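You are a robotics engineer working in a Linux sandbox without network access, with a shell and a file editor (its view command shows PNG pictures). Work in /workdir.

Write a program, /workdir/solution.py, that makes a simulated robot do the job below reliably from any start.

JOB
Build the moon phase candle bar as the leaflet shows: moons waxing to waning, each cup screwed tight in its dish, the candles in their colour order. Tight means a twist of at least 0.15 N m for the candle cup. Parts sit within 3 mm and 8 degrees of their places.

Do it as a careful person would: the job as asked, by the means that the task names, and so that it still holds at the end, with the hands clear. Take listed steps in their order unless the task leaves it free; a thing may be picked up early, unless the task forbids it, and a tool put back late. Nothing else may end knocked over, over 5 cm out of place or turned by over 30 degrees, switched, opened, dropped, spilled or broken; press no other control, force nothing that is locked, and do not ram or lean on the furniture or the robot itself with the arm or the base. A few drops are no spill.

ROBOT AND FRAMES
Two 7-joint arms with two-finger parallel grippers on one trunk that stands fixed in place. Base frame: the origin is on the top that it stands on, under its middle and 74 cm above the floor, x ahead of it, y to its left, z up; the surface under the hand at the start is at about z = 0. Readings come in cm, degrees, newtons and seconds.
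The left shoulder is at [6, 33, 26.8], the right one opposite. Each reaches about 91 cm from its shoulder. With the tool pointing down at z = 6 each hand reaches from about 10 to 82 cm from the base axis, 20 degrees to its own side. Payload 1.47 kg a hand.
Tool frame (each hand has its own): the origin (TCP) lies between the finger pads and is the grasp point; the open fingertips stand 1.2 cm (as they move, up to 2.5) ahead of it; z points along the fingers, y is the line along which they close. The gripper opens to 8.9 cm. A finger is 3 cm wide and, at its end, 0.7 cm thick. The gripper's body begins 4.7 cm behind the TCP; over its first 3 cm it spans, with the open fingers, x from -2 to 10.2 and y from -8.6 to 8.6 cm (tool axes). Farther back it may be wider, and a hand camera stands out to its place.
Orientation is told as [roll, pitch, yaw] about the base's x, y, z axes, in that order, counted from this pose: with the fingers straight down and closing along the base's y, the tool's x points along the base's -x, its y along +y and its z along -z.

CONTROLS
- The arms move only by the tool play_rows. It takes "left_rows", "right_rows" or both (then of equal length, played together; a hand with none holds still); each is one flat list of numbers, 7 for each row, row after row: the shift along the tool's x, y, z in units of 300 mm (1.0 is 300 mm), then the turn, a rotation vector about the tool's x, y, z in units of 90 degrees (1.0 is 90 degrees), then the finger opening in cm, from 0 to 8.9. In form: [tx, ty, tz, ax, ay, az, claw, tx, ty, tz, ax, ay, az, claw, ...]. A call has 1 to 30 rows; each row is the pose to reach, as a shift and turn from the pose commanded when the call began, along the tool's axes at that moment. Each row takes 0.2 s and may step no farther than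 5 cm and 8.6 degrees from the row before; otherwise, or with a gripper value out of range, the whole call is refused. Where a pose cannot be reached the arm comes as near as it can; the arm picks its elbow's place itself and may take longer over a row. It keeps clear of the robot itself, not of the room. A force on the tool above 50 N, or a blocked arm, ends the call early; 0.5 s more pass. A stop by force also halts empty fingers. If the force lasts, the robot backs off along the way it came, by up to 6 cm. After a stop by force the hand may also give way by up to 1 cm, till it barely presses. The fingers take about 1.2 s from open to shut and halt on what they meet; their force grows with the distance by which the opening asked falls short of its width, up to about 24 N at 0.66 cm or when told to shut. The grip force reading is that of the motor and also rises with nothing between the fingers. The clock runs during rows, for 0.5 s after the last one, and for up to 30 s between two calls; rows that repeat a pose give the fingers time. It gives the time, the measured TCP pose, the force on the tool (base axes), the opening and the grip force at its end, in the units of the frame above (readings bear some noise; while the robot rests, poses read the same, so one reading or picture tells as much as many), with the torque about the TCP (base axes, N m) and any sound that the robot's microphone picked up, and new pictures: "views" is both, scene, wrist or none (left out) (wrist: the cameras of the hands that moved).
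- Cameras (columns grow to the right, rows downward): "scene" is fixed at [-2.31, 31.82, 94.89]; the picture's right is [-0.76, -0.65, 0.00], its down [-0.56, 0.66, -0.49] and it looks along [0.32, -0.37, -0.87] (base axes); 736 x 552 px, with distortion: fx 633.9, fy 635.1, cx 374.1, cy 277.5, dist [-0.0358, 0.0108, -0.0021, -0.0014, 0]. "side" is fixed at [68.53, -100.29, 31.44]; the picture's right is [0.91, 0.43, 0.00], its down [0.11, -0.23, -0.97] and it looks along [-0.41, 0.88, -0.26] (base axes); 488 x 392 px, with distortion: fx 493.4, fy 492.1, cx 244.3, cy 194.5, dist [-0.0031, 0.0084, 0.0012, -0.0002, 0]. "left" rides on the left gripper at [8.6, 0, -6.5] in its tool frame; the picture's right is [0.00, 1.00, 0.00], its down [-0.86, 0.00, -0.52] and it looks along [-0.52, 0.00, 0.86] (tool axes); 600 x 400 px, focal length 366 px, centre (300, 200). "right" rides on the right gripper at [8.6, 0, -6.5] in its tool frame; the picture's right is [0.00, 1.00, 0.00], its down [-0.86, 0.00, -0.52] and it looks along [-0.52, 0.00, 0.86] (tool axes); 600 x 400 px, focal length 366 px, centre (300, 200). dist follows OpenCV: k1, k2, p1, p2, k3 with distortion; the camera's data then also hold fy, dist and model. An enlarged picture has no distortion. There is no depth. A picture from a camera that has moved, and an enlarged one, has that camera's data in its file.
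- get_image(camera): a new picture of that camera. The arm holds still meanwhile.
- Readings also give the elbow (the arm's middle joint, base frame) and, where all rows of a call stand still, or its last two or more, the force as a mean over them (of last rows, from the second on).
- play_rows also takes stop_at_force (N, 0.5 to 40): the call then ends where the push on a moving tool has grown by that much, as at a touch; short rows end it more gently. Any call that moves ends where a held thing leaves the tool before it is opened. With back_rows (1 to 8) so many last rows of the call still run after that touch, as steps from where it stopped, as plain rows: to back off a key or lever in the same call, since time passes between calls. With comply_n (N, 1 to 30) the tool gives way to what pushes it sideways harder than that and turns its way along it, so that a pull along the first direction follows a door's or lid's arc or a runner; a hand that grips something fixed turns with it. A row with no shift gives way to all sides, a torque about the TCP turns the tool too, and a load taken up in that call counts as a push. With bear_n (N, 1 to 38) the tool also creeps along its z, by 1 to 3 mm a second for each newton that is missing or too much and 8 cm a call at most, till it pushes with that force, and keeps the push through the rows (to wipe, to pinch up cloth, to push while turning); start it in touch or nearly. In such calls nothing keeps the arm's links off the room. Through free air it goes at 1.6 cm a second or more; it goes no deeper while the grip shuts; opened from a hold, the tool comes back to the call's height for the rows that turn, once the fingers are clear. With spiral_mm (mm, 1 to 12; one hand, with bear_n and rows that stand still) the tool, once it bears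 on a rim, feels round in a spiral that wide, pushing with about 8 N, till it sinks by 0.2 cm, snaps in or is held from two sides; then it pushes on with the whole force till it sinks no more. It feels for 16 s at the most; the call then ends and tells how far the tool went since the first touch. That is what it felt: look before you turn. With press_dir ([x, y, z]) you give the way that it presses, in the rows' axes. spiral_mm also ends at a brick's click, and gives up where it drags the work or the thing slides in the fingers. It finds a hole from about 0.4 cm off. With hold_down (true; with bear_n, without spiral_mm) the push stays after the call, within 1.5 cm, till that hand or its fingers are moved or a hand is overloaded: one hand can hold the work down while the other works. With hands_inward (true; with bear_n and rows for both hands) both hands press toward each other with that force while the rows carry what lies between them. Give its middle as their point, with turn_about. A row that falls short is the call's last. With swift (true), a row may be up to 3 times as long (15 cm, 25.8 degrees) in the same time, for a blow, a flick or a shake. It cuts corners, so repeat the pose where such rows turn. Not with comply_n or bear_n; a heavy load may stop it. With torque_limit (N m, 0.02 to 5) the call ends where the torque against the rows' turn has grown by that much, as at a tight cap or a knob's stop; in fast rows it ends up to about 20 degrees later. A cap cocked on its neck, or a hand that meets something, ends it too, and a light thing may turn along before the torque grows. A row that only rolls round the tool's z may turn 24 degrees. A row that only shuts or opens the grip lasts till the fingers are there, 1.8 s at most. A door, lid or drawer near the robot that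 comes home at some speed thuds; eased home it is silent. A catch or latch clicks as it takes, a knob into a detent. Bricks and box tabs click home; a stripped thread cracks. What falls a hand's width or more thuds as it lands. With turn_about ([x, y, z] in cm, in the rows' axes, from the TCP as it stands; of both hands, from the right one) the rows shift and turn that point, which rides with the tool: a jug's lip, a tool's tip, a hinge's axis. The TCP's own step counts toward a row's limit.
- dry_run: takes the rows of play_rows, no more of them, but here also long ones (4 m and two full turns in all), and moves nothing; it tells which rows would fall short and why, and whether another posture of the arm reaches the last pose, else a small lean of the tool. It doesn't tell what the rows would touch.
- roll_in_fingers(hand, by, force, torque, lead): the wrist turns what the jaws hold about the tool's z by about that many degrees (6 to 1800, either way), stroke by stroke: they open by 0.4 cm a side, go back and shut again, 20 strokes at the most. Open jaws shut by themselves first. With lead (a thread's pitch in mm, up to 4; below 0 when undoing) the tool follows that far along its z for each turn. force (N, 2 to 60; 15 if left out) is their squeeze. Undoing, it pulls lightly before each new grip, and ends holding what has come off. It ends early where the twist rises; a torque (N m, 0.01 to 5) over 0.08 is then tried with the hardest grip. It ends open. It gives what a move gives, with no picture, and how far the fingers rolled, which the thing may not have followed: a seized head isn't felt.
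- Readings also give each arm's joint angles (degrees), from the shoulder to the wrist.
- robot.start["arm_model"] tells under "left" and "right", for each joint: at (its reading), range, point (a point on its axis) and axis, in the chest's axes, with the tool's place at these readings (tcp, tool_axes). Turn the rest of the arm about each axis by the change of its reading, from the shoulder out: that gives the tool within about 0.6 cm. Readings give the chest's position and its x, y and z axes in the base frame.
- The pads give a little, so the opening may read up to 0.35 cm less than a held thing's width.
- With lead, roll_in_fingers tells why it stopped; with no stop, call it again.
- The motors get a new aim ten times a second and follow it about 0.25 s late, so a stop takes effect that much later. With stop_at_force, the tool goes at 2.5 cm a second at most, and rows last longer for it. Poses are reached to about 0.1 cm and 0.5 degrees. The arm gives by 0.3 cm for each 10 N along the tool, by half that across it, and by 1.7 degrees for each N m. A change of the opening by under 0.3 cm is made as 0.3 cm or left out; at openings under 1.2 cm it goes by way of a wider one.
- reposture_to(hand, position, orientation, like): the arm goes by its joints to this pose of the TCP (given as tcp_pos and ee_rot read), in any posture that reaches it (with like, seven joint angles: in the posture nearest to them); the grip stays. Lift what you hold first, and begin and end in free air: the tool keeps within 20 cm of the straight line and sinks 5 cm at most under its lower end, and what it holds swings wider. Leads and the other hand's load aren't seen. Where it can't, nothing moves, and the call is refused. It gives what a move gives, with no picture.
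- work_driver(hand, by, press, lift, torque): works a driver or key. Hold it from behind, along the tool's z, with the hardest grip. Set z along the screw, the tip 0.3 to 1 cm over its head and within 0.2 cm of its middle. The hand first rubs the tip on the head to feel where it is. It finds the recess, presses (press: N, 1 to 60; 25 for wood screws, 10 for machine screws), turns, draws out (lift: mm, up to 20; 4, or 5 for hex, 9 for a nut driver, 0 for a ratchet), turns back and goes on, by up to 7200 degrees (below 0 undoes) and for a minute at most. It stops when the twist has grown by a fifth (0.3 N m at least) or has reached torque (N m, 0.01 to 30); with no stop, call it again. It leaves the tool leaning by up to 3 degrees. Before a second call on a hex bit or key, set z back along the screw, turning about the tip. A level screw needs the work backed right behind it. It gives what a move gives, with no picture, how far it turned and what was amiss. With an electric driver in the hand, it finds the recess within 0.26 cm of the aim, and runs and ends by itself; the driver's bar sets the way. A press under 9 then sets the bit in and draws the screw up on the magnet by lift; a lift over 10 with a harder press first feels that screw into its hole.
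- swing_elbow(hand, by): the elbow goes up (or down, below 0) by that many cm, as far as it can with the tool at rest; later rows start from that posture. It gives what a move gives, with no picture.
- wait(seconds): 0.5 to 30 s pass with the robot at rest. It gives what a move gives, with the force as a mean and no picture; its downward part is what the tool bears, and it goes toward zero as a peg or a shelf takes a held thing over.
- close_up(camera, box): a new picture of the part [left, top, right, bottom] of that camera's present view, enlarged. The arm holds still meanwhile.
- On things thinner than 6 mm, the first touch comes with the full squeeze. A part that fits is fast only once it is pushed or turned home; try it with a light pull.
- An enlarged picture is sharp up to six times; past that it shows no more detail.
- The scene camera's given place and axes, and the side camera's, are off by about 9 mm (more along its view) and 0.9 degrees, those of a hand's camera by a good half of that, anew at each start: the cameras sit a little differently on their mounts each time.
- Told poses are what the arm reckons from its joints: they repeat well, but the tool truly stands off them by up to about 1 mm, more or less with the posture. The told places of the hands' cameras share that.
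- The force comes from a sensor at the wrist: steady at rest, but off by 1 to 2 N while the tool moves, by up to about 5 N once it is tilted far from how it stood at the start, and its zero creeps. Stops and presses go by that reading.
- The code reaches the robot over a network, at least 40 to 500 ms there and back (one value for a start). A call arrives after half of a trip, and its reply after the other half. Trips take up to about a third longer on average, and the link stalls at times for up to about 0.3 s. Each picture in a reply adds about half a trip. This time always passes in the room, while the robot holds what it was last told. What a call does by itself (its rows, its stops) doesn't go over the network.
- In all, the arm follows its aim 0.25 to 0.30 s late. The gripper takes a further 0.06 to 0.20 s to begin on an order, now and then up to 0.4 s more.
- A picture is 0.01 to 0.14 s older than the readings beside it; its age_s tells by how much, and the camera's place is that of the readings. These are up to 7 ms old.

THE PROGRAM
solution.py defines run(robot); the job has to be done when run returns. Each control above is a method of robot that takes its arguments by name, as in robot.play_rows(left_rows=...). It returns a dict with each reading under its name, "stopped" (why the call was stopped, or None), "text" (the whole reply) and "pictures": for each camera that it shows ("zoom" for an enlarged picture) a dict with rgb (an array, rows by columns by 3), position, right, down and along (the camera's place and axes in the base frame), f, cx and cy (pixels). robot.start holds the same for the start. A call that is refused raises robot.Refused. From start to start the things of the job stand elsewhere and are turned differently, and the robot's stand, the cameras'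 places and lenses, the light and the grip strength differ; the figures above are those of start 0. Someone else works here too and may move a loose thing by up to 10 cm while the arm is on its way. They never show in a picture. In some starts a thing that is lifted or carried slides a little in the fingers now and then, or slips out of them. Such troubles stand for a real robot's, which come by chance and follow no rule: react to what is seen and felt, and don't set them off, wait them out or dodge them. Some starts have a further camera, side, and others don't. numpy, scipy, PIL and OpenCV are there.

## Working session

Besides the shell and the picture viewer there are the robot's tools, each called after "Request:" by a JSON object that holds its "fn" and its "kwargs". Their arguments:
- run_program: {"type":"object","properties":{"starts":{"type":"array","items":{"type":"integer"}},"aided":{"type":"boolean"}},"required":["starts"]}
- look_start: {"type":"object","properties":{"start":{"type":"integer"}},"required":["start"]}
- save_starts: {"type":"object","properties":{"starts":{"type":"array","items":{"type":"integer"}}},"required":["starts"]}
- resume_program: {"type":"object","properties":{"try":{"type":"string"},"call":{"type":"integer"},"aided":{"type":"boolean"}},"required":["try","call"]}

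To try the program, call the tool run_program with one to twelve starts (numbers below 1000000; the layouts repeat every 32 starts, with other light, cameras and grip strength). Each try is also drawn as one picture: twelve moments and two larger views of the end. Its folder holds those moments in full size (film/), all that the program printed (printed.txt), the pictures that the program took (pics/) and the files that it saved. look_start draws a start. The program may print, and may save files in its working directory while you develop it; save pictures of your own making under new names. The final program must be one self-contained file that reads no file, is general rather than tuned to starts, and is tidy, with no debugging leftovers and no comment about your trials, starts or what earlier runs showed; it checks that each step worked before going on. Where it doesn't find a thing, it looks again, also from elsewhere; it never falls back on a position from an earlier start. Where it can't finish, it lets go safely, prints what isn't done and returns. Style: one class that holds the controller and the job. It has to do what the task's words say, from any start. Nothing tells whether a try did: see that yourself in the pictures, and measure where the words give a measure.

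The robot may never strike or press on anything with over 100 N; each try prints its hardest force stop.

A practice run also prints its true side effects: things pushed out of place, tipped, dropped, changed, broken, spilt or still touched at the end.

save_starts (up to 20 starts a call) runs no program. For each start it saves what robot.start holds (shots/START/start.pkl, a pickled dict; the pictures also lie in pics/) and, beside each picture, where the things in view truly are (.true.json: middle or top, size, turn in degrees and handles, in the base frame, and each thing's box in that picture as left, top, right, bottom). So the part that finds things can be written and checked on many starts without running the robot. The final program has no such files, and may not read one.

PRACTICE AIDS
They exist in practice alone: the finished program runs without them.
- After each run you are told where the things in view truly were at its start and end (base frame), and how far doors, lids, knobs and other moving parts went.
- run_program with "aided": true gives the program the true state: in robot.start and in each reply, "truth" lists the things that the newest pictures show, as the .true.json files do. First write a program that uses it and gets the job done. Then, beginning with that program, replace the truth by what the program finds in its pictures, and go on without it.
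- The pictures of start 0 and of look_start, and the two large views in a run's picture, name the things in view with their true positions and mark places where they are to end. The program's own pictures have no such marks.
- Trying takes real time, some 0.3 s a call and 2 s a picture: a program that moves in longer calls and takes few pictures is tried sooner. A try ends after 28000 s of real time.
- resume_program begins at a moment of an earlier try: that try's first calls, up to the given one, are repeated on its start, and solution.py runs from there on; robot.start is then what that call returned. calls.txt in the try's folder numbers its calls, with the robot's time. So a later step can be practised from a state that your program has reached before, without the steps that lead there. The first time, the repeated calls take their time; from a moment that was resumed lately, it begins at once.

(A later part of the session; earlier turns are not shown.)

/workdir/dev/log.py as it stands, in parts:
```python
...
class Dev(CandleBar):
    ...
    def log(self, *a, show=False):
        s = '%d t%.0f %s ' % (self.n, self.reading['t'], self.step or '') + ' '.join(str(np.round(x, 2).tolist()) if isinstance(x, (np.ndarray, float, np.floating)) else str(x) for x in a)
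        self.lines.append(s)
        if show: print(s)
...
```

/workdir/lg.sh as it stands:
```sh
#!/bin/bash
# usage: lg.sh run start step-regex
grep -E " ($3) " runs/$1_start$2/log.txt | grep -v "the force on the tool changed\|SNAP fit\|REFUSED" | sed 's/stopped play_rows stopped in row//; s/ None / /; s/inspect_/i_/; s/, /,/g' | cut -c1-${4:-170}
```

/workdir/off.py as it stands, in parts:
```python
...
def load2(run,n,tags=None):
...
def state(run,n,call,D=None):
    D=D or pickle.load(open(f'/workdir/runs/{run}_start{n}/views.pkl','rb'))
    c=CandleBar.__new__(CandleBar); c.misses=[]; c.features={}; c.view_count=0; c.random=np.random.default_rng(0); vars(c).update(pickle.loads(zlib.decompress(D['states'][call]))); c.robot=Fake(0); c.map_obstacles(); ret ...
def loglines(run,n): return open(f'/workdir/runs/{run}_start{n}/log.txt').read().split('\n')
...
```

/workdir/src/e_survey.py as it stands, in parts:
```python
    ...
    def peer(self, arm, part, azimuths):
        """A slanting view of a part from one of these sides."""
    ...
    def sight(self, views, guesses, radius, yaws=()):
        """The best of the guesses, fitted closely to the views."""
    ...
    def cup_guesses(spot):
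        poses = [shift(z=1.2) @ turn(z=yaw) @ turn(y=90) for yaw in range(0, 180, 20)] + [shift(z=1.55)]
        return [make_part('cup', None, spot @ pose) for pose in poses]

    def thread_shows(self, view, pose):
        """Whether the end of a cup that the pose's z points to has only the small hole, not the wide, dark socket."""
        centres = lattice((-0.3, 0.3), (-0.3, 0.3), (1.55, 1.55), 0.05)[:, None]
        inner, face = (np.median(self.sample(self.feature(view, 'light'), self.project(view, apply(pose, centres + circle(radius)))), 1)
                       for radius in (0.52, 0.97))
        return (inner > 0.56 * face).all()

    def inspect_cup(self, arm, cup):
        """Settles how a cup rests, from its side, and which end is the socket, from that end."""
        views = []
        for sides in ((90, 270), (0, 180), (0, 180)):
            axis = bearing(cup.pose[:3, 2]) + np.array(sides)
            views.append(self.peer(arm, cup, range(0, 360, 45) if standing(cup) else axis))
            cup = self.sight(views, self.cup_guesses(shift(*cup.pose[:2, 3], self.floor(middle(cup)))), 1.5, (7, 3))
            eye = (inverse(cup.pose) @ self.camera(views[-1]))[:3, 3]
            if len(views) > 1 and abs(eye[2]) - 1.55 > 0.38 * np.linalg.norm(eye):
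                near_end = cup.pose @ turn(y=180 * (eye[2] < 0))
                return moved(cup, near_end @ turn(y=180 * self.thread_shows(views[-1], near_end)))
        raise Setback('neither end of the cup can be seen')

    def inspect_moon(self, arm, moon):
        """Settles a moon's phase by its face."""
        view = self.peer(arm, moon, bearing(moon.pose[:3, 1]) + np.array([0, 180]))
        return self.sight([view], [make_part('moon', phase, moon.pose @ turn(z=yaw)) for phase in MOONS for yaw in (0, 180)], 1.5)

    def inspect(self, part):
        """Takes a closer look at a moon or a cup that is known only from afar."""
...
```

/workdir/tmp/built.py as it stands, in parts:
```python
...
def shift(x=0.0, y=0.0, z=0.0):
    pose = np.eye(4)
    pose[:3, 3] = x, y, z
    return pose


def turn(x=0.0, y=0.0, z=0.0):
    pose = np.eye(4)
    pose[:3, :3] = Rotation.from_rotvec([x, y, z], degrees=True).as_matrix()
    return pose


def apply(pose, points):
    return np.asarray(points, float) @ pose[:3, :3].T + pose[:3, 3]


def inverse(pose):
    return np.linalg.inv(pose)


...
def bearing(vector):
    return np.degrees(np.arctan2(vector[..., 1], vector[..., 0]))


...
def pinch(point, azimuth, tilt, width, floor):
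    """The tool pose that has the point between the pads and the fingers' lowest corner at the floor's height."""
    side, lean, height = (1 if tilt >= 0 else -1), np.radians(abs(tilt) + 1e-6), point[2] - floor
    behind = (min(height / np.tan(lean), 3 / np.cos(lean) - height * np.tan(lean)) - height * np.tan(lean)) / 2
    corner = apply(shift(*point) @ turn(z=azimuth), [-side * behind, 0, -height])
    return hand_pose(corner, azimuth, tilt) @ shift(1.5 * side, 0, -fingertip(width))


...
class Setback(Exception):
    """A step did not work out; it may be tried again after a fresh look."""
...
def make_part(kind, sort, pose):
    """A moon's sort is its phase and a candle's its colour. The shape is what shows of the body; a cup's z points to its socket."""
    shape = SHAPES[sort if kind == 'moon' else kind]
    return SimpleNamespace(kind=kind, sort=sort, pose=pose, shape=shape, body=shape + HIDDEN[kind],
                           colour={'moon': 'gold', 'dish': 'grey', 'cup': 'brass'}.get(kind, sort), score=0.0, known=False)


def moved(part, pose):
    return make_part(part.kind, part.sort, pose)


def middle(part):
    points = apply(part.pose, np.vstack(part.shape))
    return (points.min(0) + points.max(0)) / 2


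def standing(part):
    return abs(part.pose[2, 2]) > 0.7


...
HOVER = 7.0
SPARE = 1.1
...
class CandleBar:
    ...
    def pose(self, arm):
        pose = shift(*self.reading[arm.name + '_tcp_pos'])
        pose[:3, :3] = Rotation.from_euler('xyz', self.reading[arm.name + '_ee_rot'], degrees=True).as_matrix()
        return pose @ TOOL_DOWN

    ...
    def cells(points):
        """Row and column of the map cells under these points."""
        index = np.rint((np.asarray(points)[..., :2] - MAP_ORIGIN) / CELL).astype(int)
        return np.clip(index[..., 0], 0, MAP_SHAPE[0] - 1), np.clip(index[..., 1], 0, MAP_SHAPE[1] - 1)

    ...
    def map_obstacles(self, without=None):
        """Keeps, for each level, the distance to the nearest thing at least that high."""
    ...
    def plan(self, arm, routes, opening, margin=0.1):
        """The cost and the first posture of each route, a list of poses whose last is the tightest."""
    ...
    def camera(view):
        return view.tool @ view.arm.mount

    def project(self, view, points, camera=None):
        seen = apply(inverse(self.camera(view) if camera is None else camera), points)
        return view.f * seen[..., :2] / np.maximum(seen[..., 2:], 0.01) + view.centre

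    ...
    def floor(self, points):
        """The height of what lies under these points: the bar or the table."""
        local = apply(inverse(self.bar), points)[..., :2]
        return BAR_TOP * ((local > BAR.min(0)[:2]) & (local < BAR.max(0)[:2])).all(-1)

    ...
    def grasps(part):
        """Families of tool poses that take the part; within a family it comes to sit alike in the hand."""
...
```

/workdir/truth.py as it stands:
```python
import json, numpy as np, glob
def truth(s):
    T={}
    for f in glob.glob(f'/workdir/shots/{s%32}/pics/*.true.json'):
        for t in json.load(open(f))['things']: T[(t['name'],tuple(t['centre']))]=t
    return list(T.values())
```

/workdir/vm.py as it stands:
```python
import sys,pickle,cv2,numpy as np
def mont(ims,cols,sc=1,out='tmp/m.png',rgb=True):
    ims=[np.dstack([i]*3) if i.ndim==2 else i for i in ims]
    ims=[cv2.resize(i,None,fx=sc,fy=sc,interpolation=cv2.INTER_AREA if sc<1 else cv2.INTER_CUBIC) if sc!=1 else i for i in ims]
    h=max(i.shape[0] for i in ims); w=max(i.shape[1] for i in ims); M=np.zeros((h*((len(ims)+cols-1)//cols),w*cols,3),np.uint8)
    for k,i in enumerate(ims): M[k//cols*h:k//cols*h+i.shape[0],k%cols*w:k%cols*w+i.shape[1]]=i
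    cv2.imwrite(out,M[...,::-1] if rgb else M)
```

View /workdir/tmp/a.png

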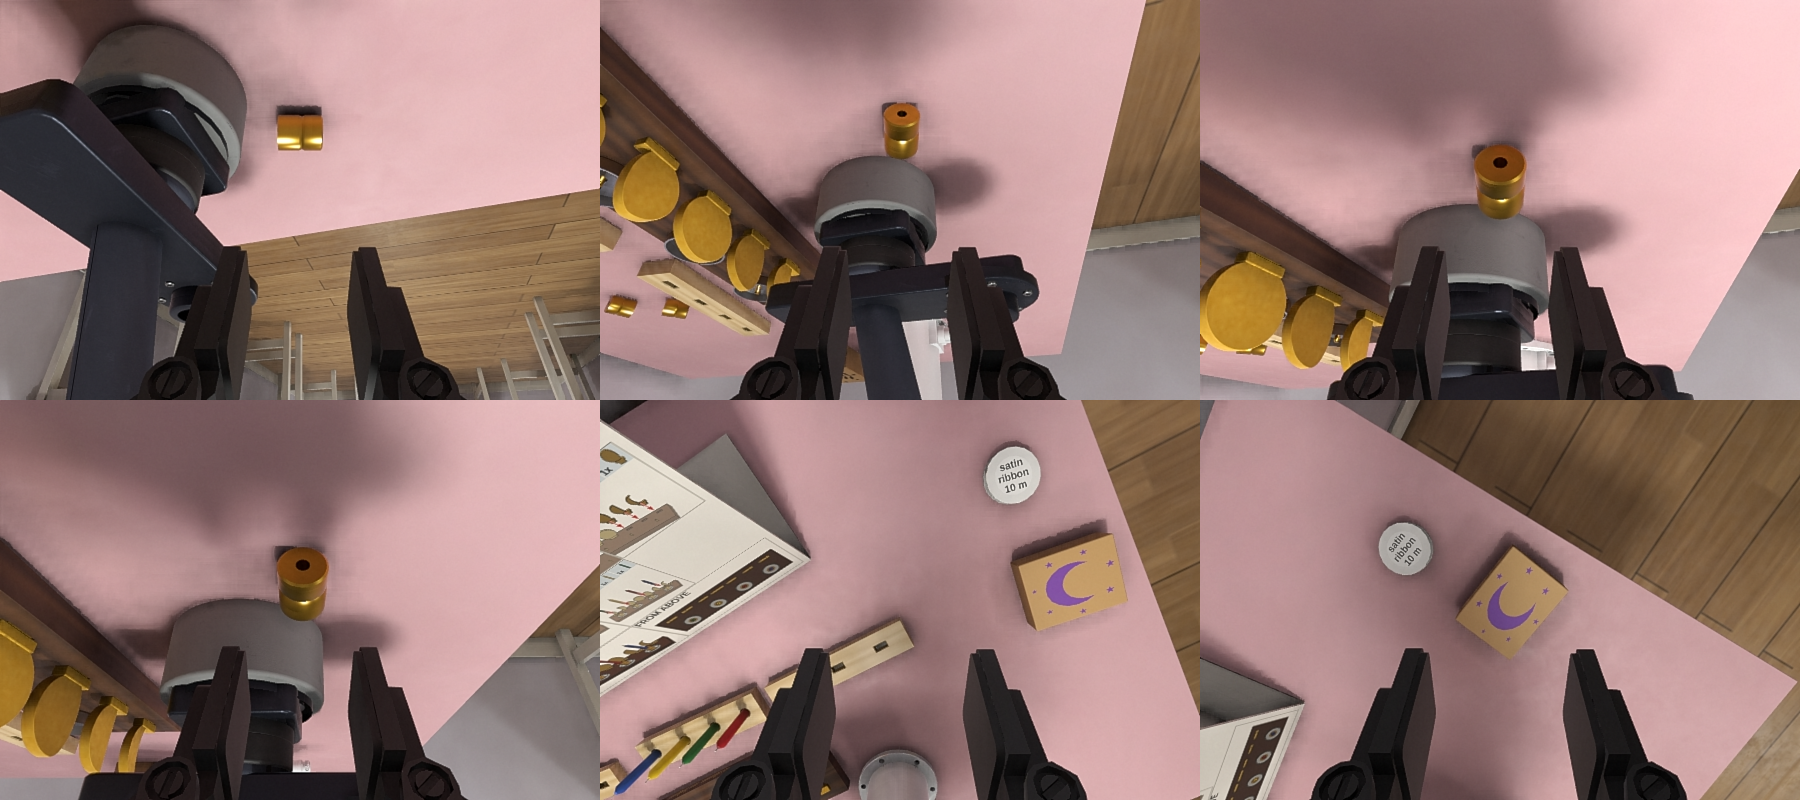

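```bash
cd /workdir; ./lg.sh 032 39 "cup2" 170 | grep -v "stock\|bar d\|SNAP survey" | head -32; echo; ./lg.sh 032 41 "cup3" 170 | grep -v "stock\|bar d\|SNAP survey" | head -32; echo;  ./lg.sh 032 33 "cup0|cup1" 170 | grep -v "stock\|bar d\|SNAP survey\|vias" | head -70
```

```text
455 t826 cup2 SNAP real 1931
459 t833 cup2 vias 1
463 t844 cup2 sight i_cup cup [0.09,-22.16,1.2] ax [1.0,-0.01,0.0] d [-0.06,-0.23] score 0.84
465 t846 cup2 sight i_cup cup [0.25,-22.2,1.2] ax [1.0,0.01,0.0] d [0.16,-0.03] score 0.86
465 t846 cup2 stage to [26.0,-50.0,1.2] ax [0.0,1.0,0.0]
465 t846 cup2 take right cup cost 4.36 tilt 0.0 q [155,-30,-24,167,162,-43,-33]
466 t857 cup2 BLOCKED right there is no free way [159,-54,5,166,-9,85,-36] -> [155,-30,-24,167,162,-43,-33]
466 t857 cup2 stage to [26.0,-50.0,1.2] ax [0.0,1.0,0.0]
466 t857 cup2 take right cup cost 5.05 tilt 0.0 q [155,-30,-24,167,162,-43,147]
467 t883 cup2 BLOCKED right there is no free way [159,-54,5,166,-9,85,-36] -> [155,-30,-24,167,162,-43,147]
467 t883 cup2 stage to [26.0,-50.0,1.2] ax [0.0,1.0,0.0]
467 t883 cup2 take right cup cost 12.36 tilt 0.0 q [155,-30,-24,167,162,-43,-33]
468 t910 cup2 BLOCKED right there is no free way [159,-54,5,166,-9,85,-36] -> [155,-30,-24,167,162,-43,-33]
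468 t910 cup2 stage to [26.0,-50.0,1.2] ax [0.0,1.0,0.0]
468 t910 cup2 take right cup cost 13.05 tilt 0.0 q [155,-30,-24,167,162,-43,147]
469 t938 cup2 BLOCKED right there is no free way [159,-54,5,166,-9,85,-36] -> [155,-30,-24,167,162,-43,147]
469 t938 cup2 stage to [26.0,-50.0,1.2] ax [0.0,1.0,0.0]
469 t938 cup2 take right cup cost 20.36 tilt 0.0 q [155,-30,-24,167,162,-43,-33]
470 t964 cup2 BLOCKED right there is no free way [159,-54,5,166,-9,85,-36] -> [155,-30,-24,167,162,-43,-33]
470 t964 cup2 stage to [26.0,-50.0,1.2] ax [0.0,1.0,0.0]
470 t964 cup2 take right cup cost 21.05 tilt 0.0 q [155,-30,-24,167,162,-43,147]
471 t991 cup2 BLOCKED right there is no free way [159,-54,5,166,-9,85,-36] -> [155,-30,-24,167,162,-43,147]
471 t991 cup2 SETBACK there is no free way
473 t1010 cup2 vias 2
500 t1039 cup2 SNAP real 2371
506 t1053 cup2 sight i_cup cup [0.27,-22.13,1.2] ax [1.0,0.05,0.0] d [0.23,-0.07] score 0.87
508 t1055 cup2 sight i_cup cup [0.3,-22.1,1.2] ax [1.0,0.07,0.0] d [0.03,0.03] score 0.87
508 t1055 cup2 stage to [14.0,8.0,1.55] ax [0.0,0.0,1.0]
508 t1055 cup2 take right cup cost 5.75 tilt 45.0 q [165,28,0,134,165,-62,-7]
509 t1062 cup2 BLOCKED right there is no free way [149,-46,5,163,-8,82,-28] -> [165,28,0,134,165,-62,-7]
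509 t1062 cup2 stage to [14.0,8.0,1.55] ax [0.0,0.0,1.0]
509 t1062 cup2 take right cup cost 6.26 tilt 45.0 q [105,-12,58,157,-8,71,160]

448 t960 cup3 SNAP real 2364
451 t964 cup3 sight i_cup cup [6.04,-43.25,1.2] ax [-0.75,0.66,0.0] d [0.13,0.02] score 0.9
453 t967 cup3 sight i_cup cup [5.98,-43.28,1.2] ax [-0.78,0.63,0.0] d [-0.07,-0.02] score 0.88
453 t967 cup3 SETBACK no way was found to bring the cup to its place
481 t1002 cup3 SNAP real 2453
485 t1012 cup3 sight i_cup cup [6.03,-43.25,1.2] ax [-0.79,0.61,0.0] d [-0.08,-0.0] score 0.9
487 t1015 cup3 sight i_cup cup [5.95,-43.3,1.2] ax [-0.77,0.63,0.0] d [-0.09,-0.04] score 0.88
487 t1015 cup3 SETBACK no way was found to bring the cup to its place
515 t1054 cup3 SNAP real 2563
519 t1064 cup3 sight i_cup cup [6.04,-43.24,1.2] ax [-0.77,0.64,0.0] d [0.18,0.06] score 0.91
521 t1066 cup3 sight i_cup cup [5.98,-43.26,1.2] ax [-0.79,0.62,0.0] d [-0.06,-0.02] score 0.88
521 t1066 cup3 SETBACK no way was found to bring the cup to its place
549 t1102 cup3 SNAP real 2662
553 t1113 cup3 sight i_cup cup [6.04,-43.24,1.2] ax [-0.79,0.61,0.0] d [0.04,0.07] score 0.9
555 t1115 cup3 sight i_cup cup [5.96,-43.3,1.2] ax [-0.82,0.57,0.0] d [-0.08,-0.06] score 0.86
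555 t1115 cup3 stage to [24.0,-52.0,1.2] ax [0.5,0.87,0.0]
555 t1115 cup3 take right cup cost 5.63 tilt 25.0 q [-91,3,36,152,167,-51,-9]
562 t1131 cup3 sight take cup [5.99,-43.39,1.2] ax [-0.79,0.61,0.0] d [0.02,-0.08] score 0.86
566 t1139 cup3 held w 2.4
575 t1154 cup3 lower 0.08 F [0.4,0.0,0.0]
579 t1161 cup3 sight i_cup cup [24.07,-52.06,1.2] ax [0.5,0.86,0.0] d [0.07,-0.06] score 0.91
581 t1163 cup3 sight i_cup cup [24.09,-52.1,1.2] ax [0.48,0.88,0.0] d [0.02,-0.04] score 0.88
581 t1163 cup3 stage to [18.0,-60.0,1.55] ax [0.0,0.0,1.0]
581 t1163 cup3 take right cup cost 2.18 tilt -35.0 q [-76,-1,1,145,26,65,27]
585 t1172 cup3 sight take cup [24.19,-52.07,1.2] ax [-0.46,-0.89,-0.0] d [0.11,0.03] score 0.83
589 t1181 cup3 held w 2.35
594 t1192 cup3 lower -0.02 F [0.2,-0.7,0.7]
596 t1196 cup3 vias 1
599 t1201 cup3 sight i_cup cup [18.0,-60.08,1.55] ax [0.0,0.0,1.0] d [0.0,-0.08] score 0.86
601 t1202 cup3 sight i_cup cup [18.06,-60.08,1.55] ax [0.0,0.0,1.0] d [0.05,-0.01] score 0.87
601 t1202 cup3 take right cup cost 1.09 tilt 0.0 q [-66,-23,0,161,0,42,-6]
605 t1205 cup3 sight take cup [17.99,-60.03,1.55] ax [0.0,0.0,1.0] d [-0.07,0.05] score 0.83

296 t426 cup0 SNAP real 1058
301 t435 cup0 sight i_cup cup [46.96,46.22,1.2] ax [0.65,0.76,0.0] d [-0.09,0.11] score 0.89
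303 t437 cup0 sight i_cup cup [46.95,46.23,1.2] ax [0.66,0.75,0.0] d [-0.0,0.02] score 0.87
303 t437 cup0 stage to [50.0,54.0,1.55] ax [0.0,0.0,1.0]
303 t437 cup0 take left cup cost 4.76 tilt -25.0 q [-10,-8,-4,156,-55,18,-95]
308 t446 cup0 sight take cup [47.15,46.19,1.2] ax [-0.69,-0.73,-0.0] d [0.2,-0.05] score 0.86
312 t454 cup0 held w 2.4
319 t464 cup0 lower -0.09 F [-0.1,-0.4,0.6]
324 t474 cup0 sight i_cup cup [50.03,54.11,1.55] ax [0.0,0.0,1.0] d [0.03,0.11] score 0.86
326 t475 cup0 sight i_cup cup [50.03,54.11,1.55] ax [0.0,0.0,1.0] d [-0.0,0.0] score 0.86
326 t475 cup0 take left cup cost 2.6 tilt 0.0 q [-26,12,0,122,0,45,4]
330 t478 cup0 sight take cup [49.97,54.03,1.55] ax [0.0,0.0,1.0] d [-0.05,-0.08] score 0.81
333 t483 cup0 SETBACK the cup is not in the hand
361 t513 cup0 SNAP real 1214
366 t523 cup0 sight i_cup cup [59.75,55.43,1.2] ax [0.07,1.0,0.0] d [-0.08,-0.48] score 0.87
368 t527 cup0 sight i_cup cup [59.82,56.04,1.2] ax [0.04,1.0,0.0] d [0.06,0.62] score 0.85
368 t527 cup0 stage to [58.0,54.0,1.55] ax [0.0,0.0,1.0]
368 t527 cup0 take left cup cost 3.13 tilt -35.0 q [-41,59,5,54,22,91,46]
372 t534 cup0 sight take cup [59.74,55.46,1.2] ax [0.09,1.0,0.0] d [-0.08,-0.58] score 0.69
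376 t543 cup0 held w 2.4
383 t555 cup0 lower -0.43 F [0.0,-0.2,0.2]
389 t563 cup0 sight i_cup cup [57.79,54.26,1.2] ax [0.94,0.33,0.0] d [-0.21,0.26] score 0.87
391 t565 cup0 sight i_cup cup [57.62,54.16,1.2] ax [0.95,0.3,0.0] d [-0.16,-0.11] score 0.87
391 t565 cup0 stage to [52.0,42.0,1.55] ax [0.0,0.0,1.0]
391 t565 cup0 take left cup cost 3.03 tilt 55.0 q [-29,30,1,155,-10,-60,-2]
397 t574 cup0 sight take cup [57.78,54.3,1.2] ax [-0.97,-0.25,-0.0] d [0.16,0.15] score 0.86
401 t582 cup0 held w 2.35
408 t594 cup0 lower -0.15 F [0.1,-0.2,0.5]
412 t598 cup0 sight i_cup cup [52.1,42.07,1.55] ax [0.0,0.0,1.0] d [0.1,0.07] score 0.88
414 t600 cup0 sight i_cup cup [52.05,42.06,1.55] ax [0.0,0.0,1.0] d [-0.05,-0.01] score 0.88
414 t600 cup0 take left cup cost 2.59 tilt 0.0 q [-11,9,0,127,0,44,-26]
418 t603 cup0 sight take cup [52.1,42.02,1.55] ax [0.0,0.0,1.0] d [0.05,-0.04] score 0.85
422 t611 cup0 held w 2.21
435 t628 cup0 lower -0.02 F [-0.7,0.3,0.9]
437 t691 cup0 ['fingers rolled: 970.0','strokes: 6'] [24.14,30.22,6.54] q [103,-50,-70,165,119,-56,-162]
438 t715 cup0 stopped roll_in_fingers the twist at the wrist rose to the torque asked for [24.24,30.18,6.49] F [-0.3,-0.2,-0.2] w 3.48
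438 t715 cup0 ['fingers rolled: 123.0','strokes: 3'] [24.24,30.18,6.49] q [92,-28,-66,160,139,-40,-89]
441 t718 cup0 shows ('cup',0) [0.73]
441 t718 cup1 SNAP real 1708
447 t726 cup1 sight i_cup cup [19.71,41.32,1.2] ax [0.18,0.98,0.0] d [-0.01,0.06] score 0.89
449 t728 cup1 sight i_cup cup [19.71,41.32,1.2] ax [0.18,0.98,0.0] d [0.0,0.0] score 0.88
449 t728 cup1 stage to [22.0,58.0,1.2] ax [1.0,0.0,0.0]
449 t728 cup1 take left cup cost 2.35 tilt -25.0 q [-51,-25,-1,164,12,64,20]
453 t745 cup1 sight take cup [19.74,41.23,1.2] ax [-0.18,-0.98,-0.0] d [0.03,-0.09] score 0.89
457 t753 cup1 held w 2.4
462 t761 cup1 lower -0.0 F [-0.2,-0.1,-0.1]
466 t766 cup1 sight i_cup cup [22.08,58.25,1.2] ax [1.0,-0.06,0.0] d [0.08,0.25] score 0.88
468 t768 cup1 sight i_cup cup [22.1,58.34,1.2] ax [1.0,-0.02,0.0] d [0.02,0.09] score 0.86
468 t768 cup1 stage to [16.0,60.0,1.55] ax [0.0,0.0,1.0]
468 t768 cup1 take left cup cost 2.17 tilt -35.0 q [-90,-21,1,167,52,47,49]
472 t775 cup1 sight take cup [22.32,58.22,1.2] ax [-1.0,0.06,-0.0] d [0.22,-0.12] score 0.79
476 t784 cup1 held w 2.35
484 t795 cup1 lower -0.16 F [-0.1,-0.3,0.2]
489 t803 cup1 sight i_cup cup [16.05,59.52,1.2] ax [0.05,1.0,0.0] d [0.05,-0.48] score 0.86
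491 t805 cup1 sight i_cup cup [15.95,59.52,1.2] ax [-0.01,1.0,0.0] d [-0.09,0.01] score 0.85
491 t805 cup1 stage to [16.0,60.0,1.55] ax [0.0,0.0,1.0]
491 t805 cup1 take left cup cost 5.83 tilt -25.0 q [-113,-37,42,166,-138,-24,-16]
497 t816 cup1 sight take cup [16.02,60.48,1.2] ax [0.01,-1.0,-0.0] d [0.07,0.95] score 0.83
501 t825 cup1 held w 2.4
510 t841 cup1 lower -0.47 F [-0.3,0.0,-0.7]
515 t849 cup1 sight i_cup cup [16.25,60.0,1.2] ax [1.0,-0.05,0.0] d [0.25,0.0] score 0.89
517 t851 cup1 sight i_cup cup [16.37,60.04,1.2] ax [1.0,-0.05,0.0] d [0.12,0.04] score 0.87
517 t851 cup1 stage to [16.0,60.0,1.55] ax [0.0,0.0,1.0]
517 t851 cup1 take left cup cost 2.17 tilt -35.0 q [-41,3,-2,141,-27,65,-28]
521 t858 cup1 sight take cup [16.33,60.08,1.2] ax [1.0,-0.03,0.0] d [-0.04,0.04] score 0.8
525 t868 cup1 held w 2.35
530 t878 cup1 lower -0.06 F [0.2,-0.1,0.1]
532 t881 cup1 SETBACK the cup could not be brought within reach
560 t912 cup1 SNAP real 2127
564 t922 cup1 sight i_cup cup [16.03,59.49,1.2] ax [0.05,1.0,0.0] d [-0.02,-0.47] score 0.86
```

```bash
cd /workdir; ./lg.sh 032 34 "cup2|cup3" 170 | grep -v "stock\|bar d\|SNAP survey\|vias" | head -80; echo; ./lg.sh 032 39 "dish3" 170 | grep -v "stock\|bar d\|SNAP survey\|vias" | head -12
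```

```text
439 t884 cup2 SNAP real 2122
444 t893 cup2 sight i_cup cup [28.95,18.69,1.2] ax [-0.6,0.8,0.0] d [-0.05,-0.15] score 0.82
446 t895 cup2 sight i_cup cup [28.88,18.82,1.2] ax [-0.63,0.78,0.0] d [-0.08,0.12] score 0.84
446 t895 cup2 stage to [28.0,14.0,1.55] ax [0.0,0.0,1.0]
446 t895 cup2 take left cup cost 2.5 tilt -25.0 q [68,-38,-36,168,144,-24,13]
452 t907 cup2 sight take cup [28.97,18.86,1.2] ax [-0.63,0.78,0.0] d [0.1,0.04] score 0.86
456 t916 cup2 held w 2.4
466 t932 cup2 lower -0.04 F [0.5,3.6,-1.9]
471 t940 cup2 sight i_cup cup [27.54,14.06,1.2] ax [0.99,-0.11,0.0] d [-0.46,0.06] score 0.81
473 t942 cup2 sight i_cup cup [27.54,14.05,1.2] ax [1.0,-0.1,0.0] d [0.01,-0.01] score 0.84
473 t942 cup2 stage to [28.0,20.0,1.55] ax [0.0,0.0,1.0]
473 t942 cup2 take right cup cost 3.31 tilt -25.0 q [85,17,-7,122,-34,44,-71]
482 t959 cup2 sight take cup [28.47,14.08,1.2] ax [-1.0,0.04,-0.0] d [0.92,0.03] score 0.77
486 t968 cup2 held w 2.35
495 t982 cup2 lower -0.5 F [-0.8,0.2,-0.9]
505 t1000 cup2 sight i_cup cup [27.87,19.77,1.2] ax [0.01,1.0,0.0] d [-0.13,-0.23] score 0.85
507 t1002 cup2 sight i_cup cup [27.87,19.78,1.2] ax [0.03,1.0,0.0] d [0.0,0.01] score 0.86
507 t1002 cup2 stage to [28.0,6.0,1.55] ax [0.0,0.0,1.0]
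507 t1002 cup2 take left cup cost 1.18 tilt -35.0 q [57,2,-1,142,-21,68,-22]
511 t1011 cup2 sight take cup [27.8,19.83,1.2] ax [0.03,-1.0,-0.0] d [-0.07,0.05] score 0.81
515 t1020 cup2 held w 2.35
522 t1031 cup2 lower -0.12 F [1.0,-1.0,0.9]
527 t1039 cup2 sight i_cup cup [28.04,6.53,1.2] ax [0.01,1.0,0.0] d [0.04,0.53] score 0.87
529 t1043 cup2 sight i_cup cup [28.01,5.96,1.2] ax [-0.04,1.0,0.0] d [-0.03,-0.57] score 0.84
529 t1043 cup2 stage to [28.0,8.0,1.55] ax [0.0,0.0,1.0]
529 t1043 cup2 take left cup cost 1.2 tilt -35.0 q [65,22,-2,113,-13,78,-18]
533 t1051 cup2 sight take cup [28.06,6.46,1.2] ax [0.1,-0.99,-0.0] d [0.04,0.5] score 0.68
537 t1060 cup2 held w 2.4
543 t1071 cup2 lower -0.44 F [0.4,-1.1,0.9]
545 t1075 cup2 SETBACK the cup could not be brought within reach
572 t1111 cup2 SNAP real 2607
574 t1116 cup2 sight i_cup cup [28.46,8.01,1.2] ax [0.5,0.87,0.0] d [-0.03,-0.03] score 0.9
576 t1118 cup2 sight i_cup cup [28.47,8.0,1.2] ax [0.5,0.87,0.0] d [0.01,-0.01] score 0.88
576 t1118 cup2 stage to [28.0,16.0,1.55] ax [0.0,0.0,1.0]
576 t1118 cup2 take right cup cost 3.19 tilt -25.0 q [61,37,0,86,0,82,1]
580 t1125 cup2 sight take cup [28.51,7.97,1.2] ax [0.49,0.87,0.0] d [0.05,-0.03] score 0.87
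584 t1134 cup2 held w 2.35
592 t1147 cup2 lower -0.02 F [-0.8,0.3,0.5]
598 t1158 cup2 sight i_cup cup [28.14,16.23,1.55] ax [0.0,0.0,1.0] d [0.14,0.23] score 0.84
600 t1160 cup2 sight i_cup cup [28.11,16.21,1.55] ax [0.0,0.0,1.0] d [-0.03,-0.02] score 0.85
600 t1160 cup2 take right cup cost 0.15 tilt 0.0 q [66,21,0,110,0,49,6]
604 t1163 cup2 sight take cup [28.04,16.16,1.55] ax [0.0,0.0,1.0] d [-0.07,-0.05] score 0.86
608 t1172 cup2 held w 2.4
614 t1181 cup2 lower -0.01 F [0.1,1.1,-2.2]
616 t1245 cup2 ['fingers rolled: 960.0','strokes: 6'] [16.48,0.83,6.51] q [37,-5,36,152,6,31,150]
617 t1271 cup2 stopped roll_in_fingers the twist at the wrist rose to the torque asked for [16.44,0.85,6.39] F [-0.3,0.1,0.3] w 3.67
617 t1271 cup2 ['fingers rolled: 141.0','strokes: 3'] [16.44,0.85,6.39] q [15,-7,59,152,12,32,78]
620 t1274 cup2 shows ('cup',2) [0.74]
620 t1274 cup3 SNAP real 3055
622 t1277 cup3 sight i_cup cup [17.9,28.03,1.2] ax [1.0,-0.09,0.0] d [0.09,-0.09] score 0.8
625 t1282 cup3 sight i_cup cup [17.91,28.02,1.2] ax [0.99,-0.12,0.0] d [0.01,-0.01] score 0.83
625 t1282 cup3 stage to [30.0,0.0,1.2] ax [-0.5,0.87,0.0]
625 t1282 cup3 take left cup cost 3.85 tilt 0.0 q [63,-30,-27,166,161,-42,-134]
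638 t1316 cup3 sight take cup [17.61,28.06,1.2] ax [-0.98,0.2,-0.0] d [-0.3,0.04] score 0.84
640 t1318 cup3 SETBACK the hand met something on its way to the cup
670 t1354 cup3 SNAP real 3213
672 t1360 cup3 sight i_cup cup [17.87,28.03,1.2] ax [1.0,-0.07,0.0] d [0.14,-0.01] score 0.81
675 t1364 cup3 sight i_cup cup [17.73,28.02,1.2] ax [0.99,-0.14,0.0] d [-0.13,-0.01] score 0.83
675 t1364 cup3 stage to [28.0,16.0,1.2] ax [0.0,1.0,0.0]
675 t1364 cup3 take right cup cost 4.34 tilt -25.0 q [64,43,6,79,22,66,65]
679 t1381 cup3 sight take cup [17.75,27.99,1.2] ax [-0.99,0.16,-0.0] d [0.01,-0.04] score 0.86
683 t1392 cup3 held w 2.4
688 t1400 cup3 lower 0.03 F [-0.3,0.0,1.3]
692 t1405 cup3 sight i_cup cup [28.15,15.85,1.2] ax [0.48,0.88,0.0] d [0.15,-0.15] score 0.86
694 t1408 cup3 sight i_cup cup [28.16,15.86,1.2] ax [0.51,0.86,0.0] d [0.02,0.01] score 0.86
694 t1408 cup3 stage to [28.0,22.0,1.55] ax [0.0,0.0,1.0]
694 t1408 cup3 take left cup cost 2.16 tilt 55.0 q [80,17,-3,134,-34,77,160]
704 t1428 cup3 sight take cup [28.15,15.92,1.2] ax [-0.51,-0.86,-0.0] d [-0.01,0.05] score 0.87
708 t1437 cup3 held w 2.35
714 t1449 cup3 lower -0.08 F [0.7,2.0,-1.3]
718 t1454 cup3 sight i_cup cup [27.66,22.26,1.2] ax [-0.77,0.64,0.0] d [-0.34,0.26] score 0.86
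720 t1456 cup3 sight i_cup cup [27.65,22.25,1.2] ax [-0.77,0.63,0.0] d [-0.01,-0.01] score 0.85
720 t1456 cup3 stage to [28.0,8.0,1.55] ax [0.0,0.0,1.0]
720 t1456 cup3 take left cup cost 4.38 tilt -25.0 q [51,-43,-22,173,152,-25,14]
727 t1472 cup3 BLOCKED left the arm cannot get there [51,-42,-22,172,147,-22,15] -> [51,-43,-22,173,152,-25,14]
727 t1472 cup3 stage to [28.0,8.0,1.55] ax [0.0,0.0,1.0]
727 t1472 cup3 take left cup cost 5.84 tilt -25.0 q [18,-34,-18,171,-166,-22,-51]
734 t1491 cup3 BLOCKED left the arm cannot get there [18,-35,-18,171,-156,-22,-49] -> [18,-34,-18,171,-166,-22,-51]
734 t1491 cup3 stage to [30.0,0.0,1.2] ax [-0.5,0.87,0.0]
734 t1491 cup3 take right cup cost 0.57 tilt 0.0 q [69,32,0,96,0,52,-72]

277 t399 dish3 SNAP real 948
277 t399 dish3 take right dish cost 1.11 tilt -20.0 q [-73,-6,0,145,1,60,1]
283 t406 dish3 sight take dish [14.01,-58.6,0.0] ax [0.0,0.0,1.0] d [0.02,-0.0] score 0.95
286 t411 dish3 SETBACK the dish is not in the hand
314 t445 dish3 SNAP real 1026
314 t445 dish3 take right dish cost 1.61 tilt -20.0 q [-48,-7,0,147,-7,59,-13]
320 t455 dish3 sight take dish [21.44,-54.48,0.0] ax [0.0,0.0,1.0] d [-0.17,0.02] score 0.95
324 t463 dish3 held w 5.21
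331 t472 dish3 lower 1.12 F [-0.6,-0.1,0.5]
332 t474 dish3 press {} 0.98 off [0.02,-0.05]
333 t476 dish3  5 (right hand): it sank and bears again,or is held fro [24.7,-27.29,4.96] F [-1.3,0.4,1.7] w 5.21
333 t476 dish3 spiral text ['the right tool went since the first touch: [-0.06,-0.07,-1.08]','stopped in row 5 (right hand): it sank and bears again,or is held from two s
```

```bash
cd /workdir; cat > tmp/t1.py <<'E'
exec(open('/workdir/off.py').read())
rows=[]
for s,ns in ((33,(366,389,489,491,497,515)),(34,(471,482,505,527,533,718))):
    c,V=load2('032',s,['peer','take']); ims=[]
    for n in ns:
        v=[v for v in V if v.n==n][0]
        u=c.project(v,v.found[2][:3,3]).astype(int); im=cv2.resize(v.rgb,None,fx=2,fy=2,interpolation=cv2.INTER_CUBIC)
        im=cv2.copyMakeBorder(im,130,130,130,130,0); ims.append(im[2*u[1]:2*u[1]+260,2*u[0]:2*u[0]+260])
    rows.append(np.hstack(ims))
cv2.imwrite('tmp/a.png',np.vstack(rows)[...,::-1])
import re
P=[]
for f in sorted(glob.glob('runs/03[012]_start*/log.txt')):
    l=[l for l in open(f) if ' stock ' in l][0]
    for k,x,y in re.findall(r'(cu|di)\((-?\d+),(-?\d+)\)',l):
        x,y=int(x),int(y); P.append((min(np.hypot(x-6,abs(y)-33),99),np.hypot(x,y),k,x,y,int(f.split('start')[1].split('/')[0])%32))
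P=list(set(P))
print(len(P)); print('col',[(round(p[0],1),)+p[2:] for p in sorted(P) if p[0]<15])
print('mast',[(round(p[1],1),)+p[2:] for p in sorted(P,key=lambda p:p[1]) if p[1]<15])
print('x range',sorted(p[3] for p in P)[:10],sorted(p[3] for p in P)[-6:],'y',sorted(p[4] for p in P)[:5],sorted(p[4] for p in P)[-5:])
E
python tmp/t1.py
```

```text
168
col [(np.float64(10.0), 'cu', 6, -43, 9), (np.float64(10.2), 'di', 8, -23, 5), (np.float64(10.2), 'cu', 16, -35, 14), (np.float64(10.3), 'cu', 11, -24, 19), (np.float64(10.4), 'di', 9, -23, 14), (np.float64(10.8), 'di', 10, 23, 3), (np.float64(10.8), 'di', 2, 43, 16), (np.float64(11.0), 'cu', 7, -44, 13), (np.float64(11.2), 'cu', 11, -23, 21), (np.float64(11.4), 'di', 9, -22, 8), (np.float64(12.0), 'di', 7, -21, 9), (np.float64(12.2), 'cu', 16, -40, 11), (np.float64(12.4), 'di', 18, 30, 9), (np.float64(12.4), 'di', 18, -36, 3), (np.float64(12.4), 'di', 3, -45, 19), (np.float64(12.5), 'cu', 0, -22, 7), (np.float64(13.0), 'cu', 18, 28, 2), (np.float64(13.0), 'di', 18, 28, 21), (np.float64(13.0), 'di', 13, -22, 17), (np.float64(13.0), 'di', 17, 26, 5), (np.float64(13.0), 'di', 13, -44, 12), (np.float64(13.3), 'cu', 9, -20, 20), (np.float64(13.3), 'di', 9, 20, 6), (np.float64(13.4), 'di', 12, -21, 0), (np.float64(13.5), 'cu', 16, -42, 3), (np.float64(13.9), 'cu', 19, 28, 11), (np.float64(14.3), 'di', 0, -20, 13), (np.float64(14.3), 'di', 20, -36, 2)]
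mast [(np.float64(8.5), 'cu', 3, -8, 20), (np.float64(8.9), 'cu', -4, -8, 3), (np.float64(9.5), 'di', 9, -3, 12), (np.float64(10.4), 'cu', 3, 10, 0), (np.float64(10.8), 'di', 4, -10, 16), (np.float64(10.8), 'di', 10, 4, 18), (np.float64(11.0), 'cu', 11, 0, 17), (np.float64(11.2), 'cu', 2, 11, 14), (np.float64(11.2), 'di', 10, 5, 1), (np.float64(11.4), 'cu', 7, 9, 4), (np.float64(11.7), 'cu', 4, -11, 13), (np.float64(12.0), 'di', 8, -9, 14), (np.float64(12.2), 'di', 2, 12, 3), (np.float64(13.0), 'di', 13, 0, 15), (np.float64(13.2), 'cu', 2, 13, 7), (np.float64(14.1), 'di', 14, 2, 4), (np.float64(14.1), 'di', 10, -10, 5), (np.float64(14.2), 'di', 11, -9, 20), (np.float64(14.3), 'cu', 14, -3, 21), (np.float64(14.8), 'cu', 13, 7, 17)]
x range [-4, -1, 0, 0, 2, 2, 2, 2, 3, 3] [52, 52, 53, 54, 55, 61] y [-70, -66, -64, -63, -63] [59, 59, 65, 65, 69]
```

View /workdir/tmp/a.png

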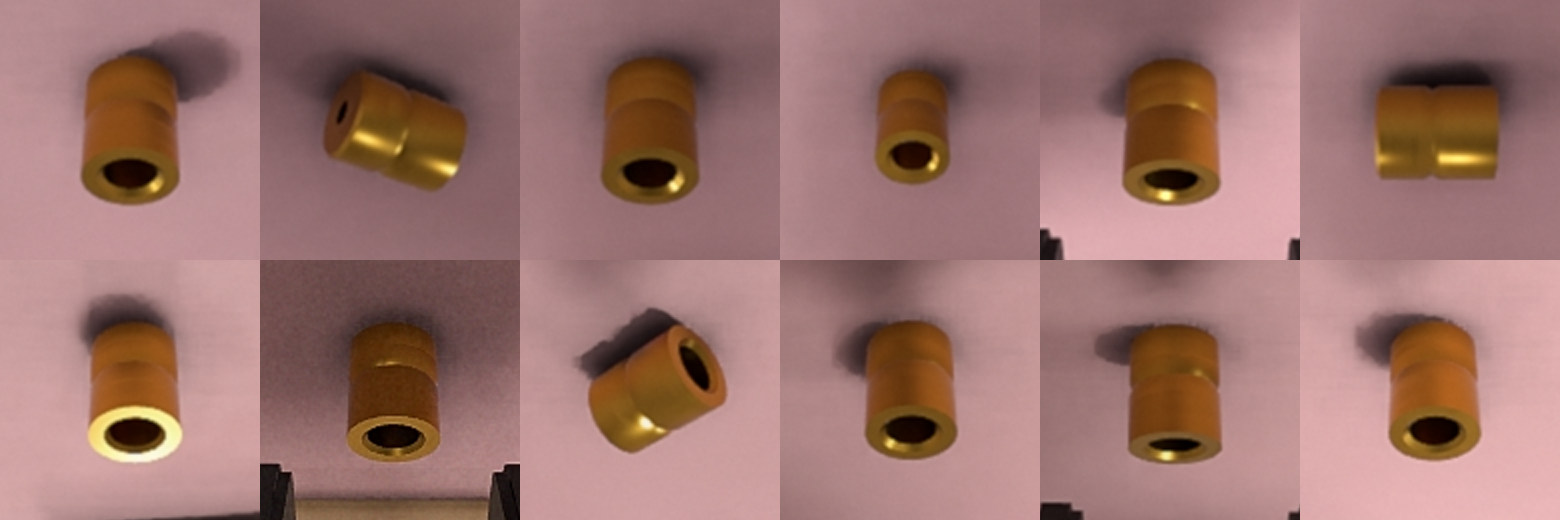

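```bash
cd /workdir; python - <<'E'
f='src/e_survey.py'
s=open(f).read(); a=s.index('    def inspect_cup'); b=s.index('    def inspect_moon')
s=s[:a]+'''    def inspect_cup(self, arm, cup):
        """Settles how a cup rests and which end is the socket.

        From one side alone, a standing cup and one that lies along the line of sight look alike.
        """
        views, sides = [], range(0, 360, 45) if standing(cup) else bearing(cup.pose[:3, 2]) + np.array([90, 270])
        for _ in range(4):
            views.append(self.peer(arm, cup, sides))
            cup = self.sight(views, self.cup_guesses(shift(*cup.pose[:2, 3], self.floor(middle(cup)))), 1.5, (7, 3))
            eye = (inverse(cup.pose) @ self.camera(views[-1]))[:3, 3]
            if len(views) > 1 and abs(eye[2]) - 1.55 > 0.38 * np.linalg.norm(eye):
                near_end = cup.pose @ turn(y=180 * (eye[2] < 0))
                return moved(cup, near_end @ turn(y=180 * self.thread_shows(views[-1], near_end)))
            across = bearing(self.camera(views[0])[:3, 3] - middle(cup)) + 90
            doubtful = standing(cup) or (len(views) == 1 and abs(eye[2]) > abs(eye[1]))
            sides = (across if doubtful else bearing(cup.pose[:3, 2])) + np.array([0, 180])
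        raise Setback('neither end of the cup can be seen')

'''+s[b:]
open(f,'w').write(s)
E
cat > tmp/mc.py <<'E'
exec(open('/workdir/off.py').read())
def cases(N,seed=0):
    rng=np.random.default_rng(seed); S={}
    for s in (32,34,35,37,39,41):
        n=[int(l.split()[0]) for l in loglines('032',s) if 'cup0 SNAP real' in l][0]
        S[s]=state('032',s,n)
    out=[]
    while len(out)<N:
        s=rng.choice(list(S)); c=S[s]; c.parts=[p for p in c.parts if p.kind!='cup']; c.map_obstacles()
        k=len(out)%2; a=rng.uniform(0,2*np.pi)
        p=np.array([6,33*rng.choice([-1,1])])+rng.uniform(10,12.5)*np.array([np.cos(a),np.sin(a)]) if k else rng.uniform(8.5,11.5)*np.array([np.cos(a),np.sin(a)])
        if p[0]<(-1 if k else -4) or c.levels[0][1][c.cells(np.r_[p,0])]<3.0: continue
        out.append((c,s,make_part('cup',None,shift(*p,1.2)@turn(z=rng.uniform(0,360))@turn(y=90))))
    return out
E
cat > tmp/t1.py <<'E'
exec(open('/workdir/tmp/mc.py').read())
def endgrip(part,tilt,yaw): 
    p=part.pose[:3,3]; return pinch(p,bearing(part.pose[:3,2])+90+yaw,tilt,3.1,0.1)
def diam(part,tilt,yaw,along=0,roll=0):
    p=apply(part.pose,[0,0,along]); g=pinch(p,bearing(part.pose[:3,2])+yaw,tilt,2.4,0.1+(0.62 if roll else 0))
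    return part.pose@turn(z=roll)@inverse(part.pose)@g
res=[]
for c,s,cup in cases(80):
    def best(G,w):
        routes=[[g@shift(z=-HOVER),shift(z=HOVER)@g,g] for g in G]
        r=[c.plan(a,routes,w+SPARE) for a in c.arms]; cs=np.concatenate([x[0] for x in r]); qs=np.concatenate([x[1] for x in r])
        return cs.min(),(cs<np.inf).sum(), qs[cs.argmin()][3]
    r=[best([g[0] for _,g in c.grasps(cup)],2.4),
       best([diam(cup,t,y+d) for t in (0,15,-15,30,-30,45,-45,60) for y in (0,180) for d in (0,)],2.4),
       best([diam(cup,t,y+d) for t in (0,25,-25,45,-45) for y in (0,180) for d in (-12,12)],2.4),
       best([diam(cup,t,y,0,r) for t in (0,25,-25,45,-45) for y in (0,180) for r in (-15,15)],2.4),
       best([endgrip(cup,t,y) for t in (0,25,-25,45,-45) for y in (0,180)],3.1)]
    res.append([x[0] for x in r])
    if r[0][0]>4.5: print(s,cup.pose[:2,3].round(1),'ax %4.0f'%bearing(cup.pose[:3,2]),' | '.join('%4.1f n%2d j4 %3.0f'%x for x in r))
res=np.array(res)
for k in (0,1): print('mast' if not k else 'col',np.isinf(res[k::2]).mean(0),'any',np.isinf(res[k::2].min(1)).mean(),'old+end',np.isinf(res[k::2][:,[0,4]].min(1)).mean())
E
time python tmp/t1.py
```

```text
41 [-1.1  8.6] ax    6  inf n 0 j4   0 |  inf n 0 j4   0 |  2.8 n 4 j4 116 |  2.2 n10 j4 111 |  3.0 n 2 j4 170
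37 [11.4 -0.2] ax -113  inf n 0 j4   0 |  2.9 n 5 j4 100 |  1.6 n 8 j4 127 |  1.2 n 7 j4 166 |  1.1 n 6 j4 135
41 [ 1.9 22.8] ax   49  inf n 0 j4   0 |  inf n 0 j4   0 |  4.3 n 1 j4 152 |  3.1 n 1 j4 161 |  2.9 n 3 j4 161
34 [2.8 8.3] ax -151  inf n 0 j4   0 |  4.3 n 2 j4 152 |  inf n 0 j4   0 |  2.0 n 4 j4 173 |  inf n 0 j4   0
41 [  1.1 -42.3] ax  -21  inf n 0 j4   0 |  inf n 0 j4   0 |  3.6 n 2 j4 140 |  2.4 n 3 j4 159 |  1.9 n 3 j4 129
35 [ 5.2 -7.3] ax  146  inf n 0 j4   0 |  inf n 0 j4   0 |  inf n 0 j4   0 |  2.1 n 3 j4 171 |  6.9 n 1 j4 162
37 [-3.6  8.3] ax  -43  inf n 0 j4   0 |  2.6 n 1 j4 171 |  3.2 n 1 j4 164 |  3.3 n 1 j4 165 |  inf n 0 j4   0
39 [  1.  -42.1] ax  142  inf n 0 j4   0 |  3.9 n 2 j4 131 |  inf n 0 j4   0 |  1.7 n 4 j4 159 |  2.2 n 2 j4 130
41 [5.4 9. ] ax  114  inf n 0 j4   0 |  1.9 n 2 j4 159 |  5.7 n 1 j4 164 |  0.5 n 7 j4 128 |  0.1 n 8 j4 121
37 [10.1  4.4] ax  137  inf n 0 j4   0 |  inf n 0 j4   0 |  inf n 0 j4   0 |  2.7 n 6 j4 145 |  0.4 n 8 j4 120
32 [ 3.6 21.6] ax -140  4.7 n 2 j4 148 |  5.1 n 1 j4 168 |  2.8 n 4 j4 156 |  1.7 n 3 j4 157 |  2.5 n 7 j4 133
32 [16.4 32.5] ax -148  4.6 n 1 j4 156 |  2.9 n 5 j4 155 |  2.8 n 5 j4 130 |  2.3 n 8 j4 151 |  inf n 0 j4   0
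39 [-0.3  8.7] ax    6  inf n 0 j4   0 |  inf n 0 j4   0 |  2.9 n 4 j4 114 |  1.7 n11 j4 110 |  2.7 n 2 j4 170
35 [ -0.1 -10.4] ax  -99  inf n 0 j4   0 |  1.6 n 1 j4 161 |  inf n 0 j4   0 |  0.7 n 4 j4 164 |  3.0 n 2 j4 128
37 [11.  -1.2] ax  -80  inf n 0 j4   0 |  inf n 0 j4   0 |  inf n 0 j4   0 |  1.7 n 5 j4  94 |  1.1 n 6 j4 143
mast [0.25 0.17 0.15 0.03 0.38] any 0.0 old+end 0.05
col [0.07 0.05 0.03 0.   0.07] any 0.0 old+end 0.0
real	0m57.261s
user	0m57.100s
sys	0m0.220s
```

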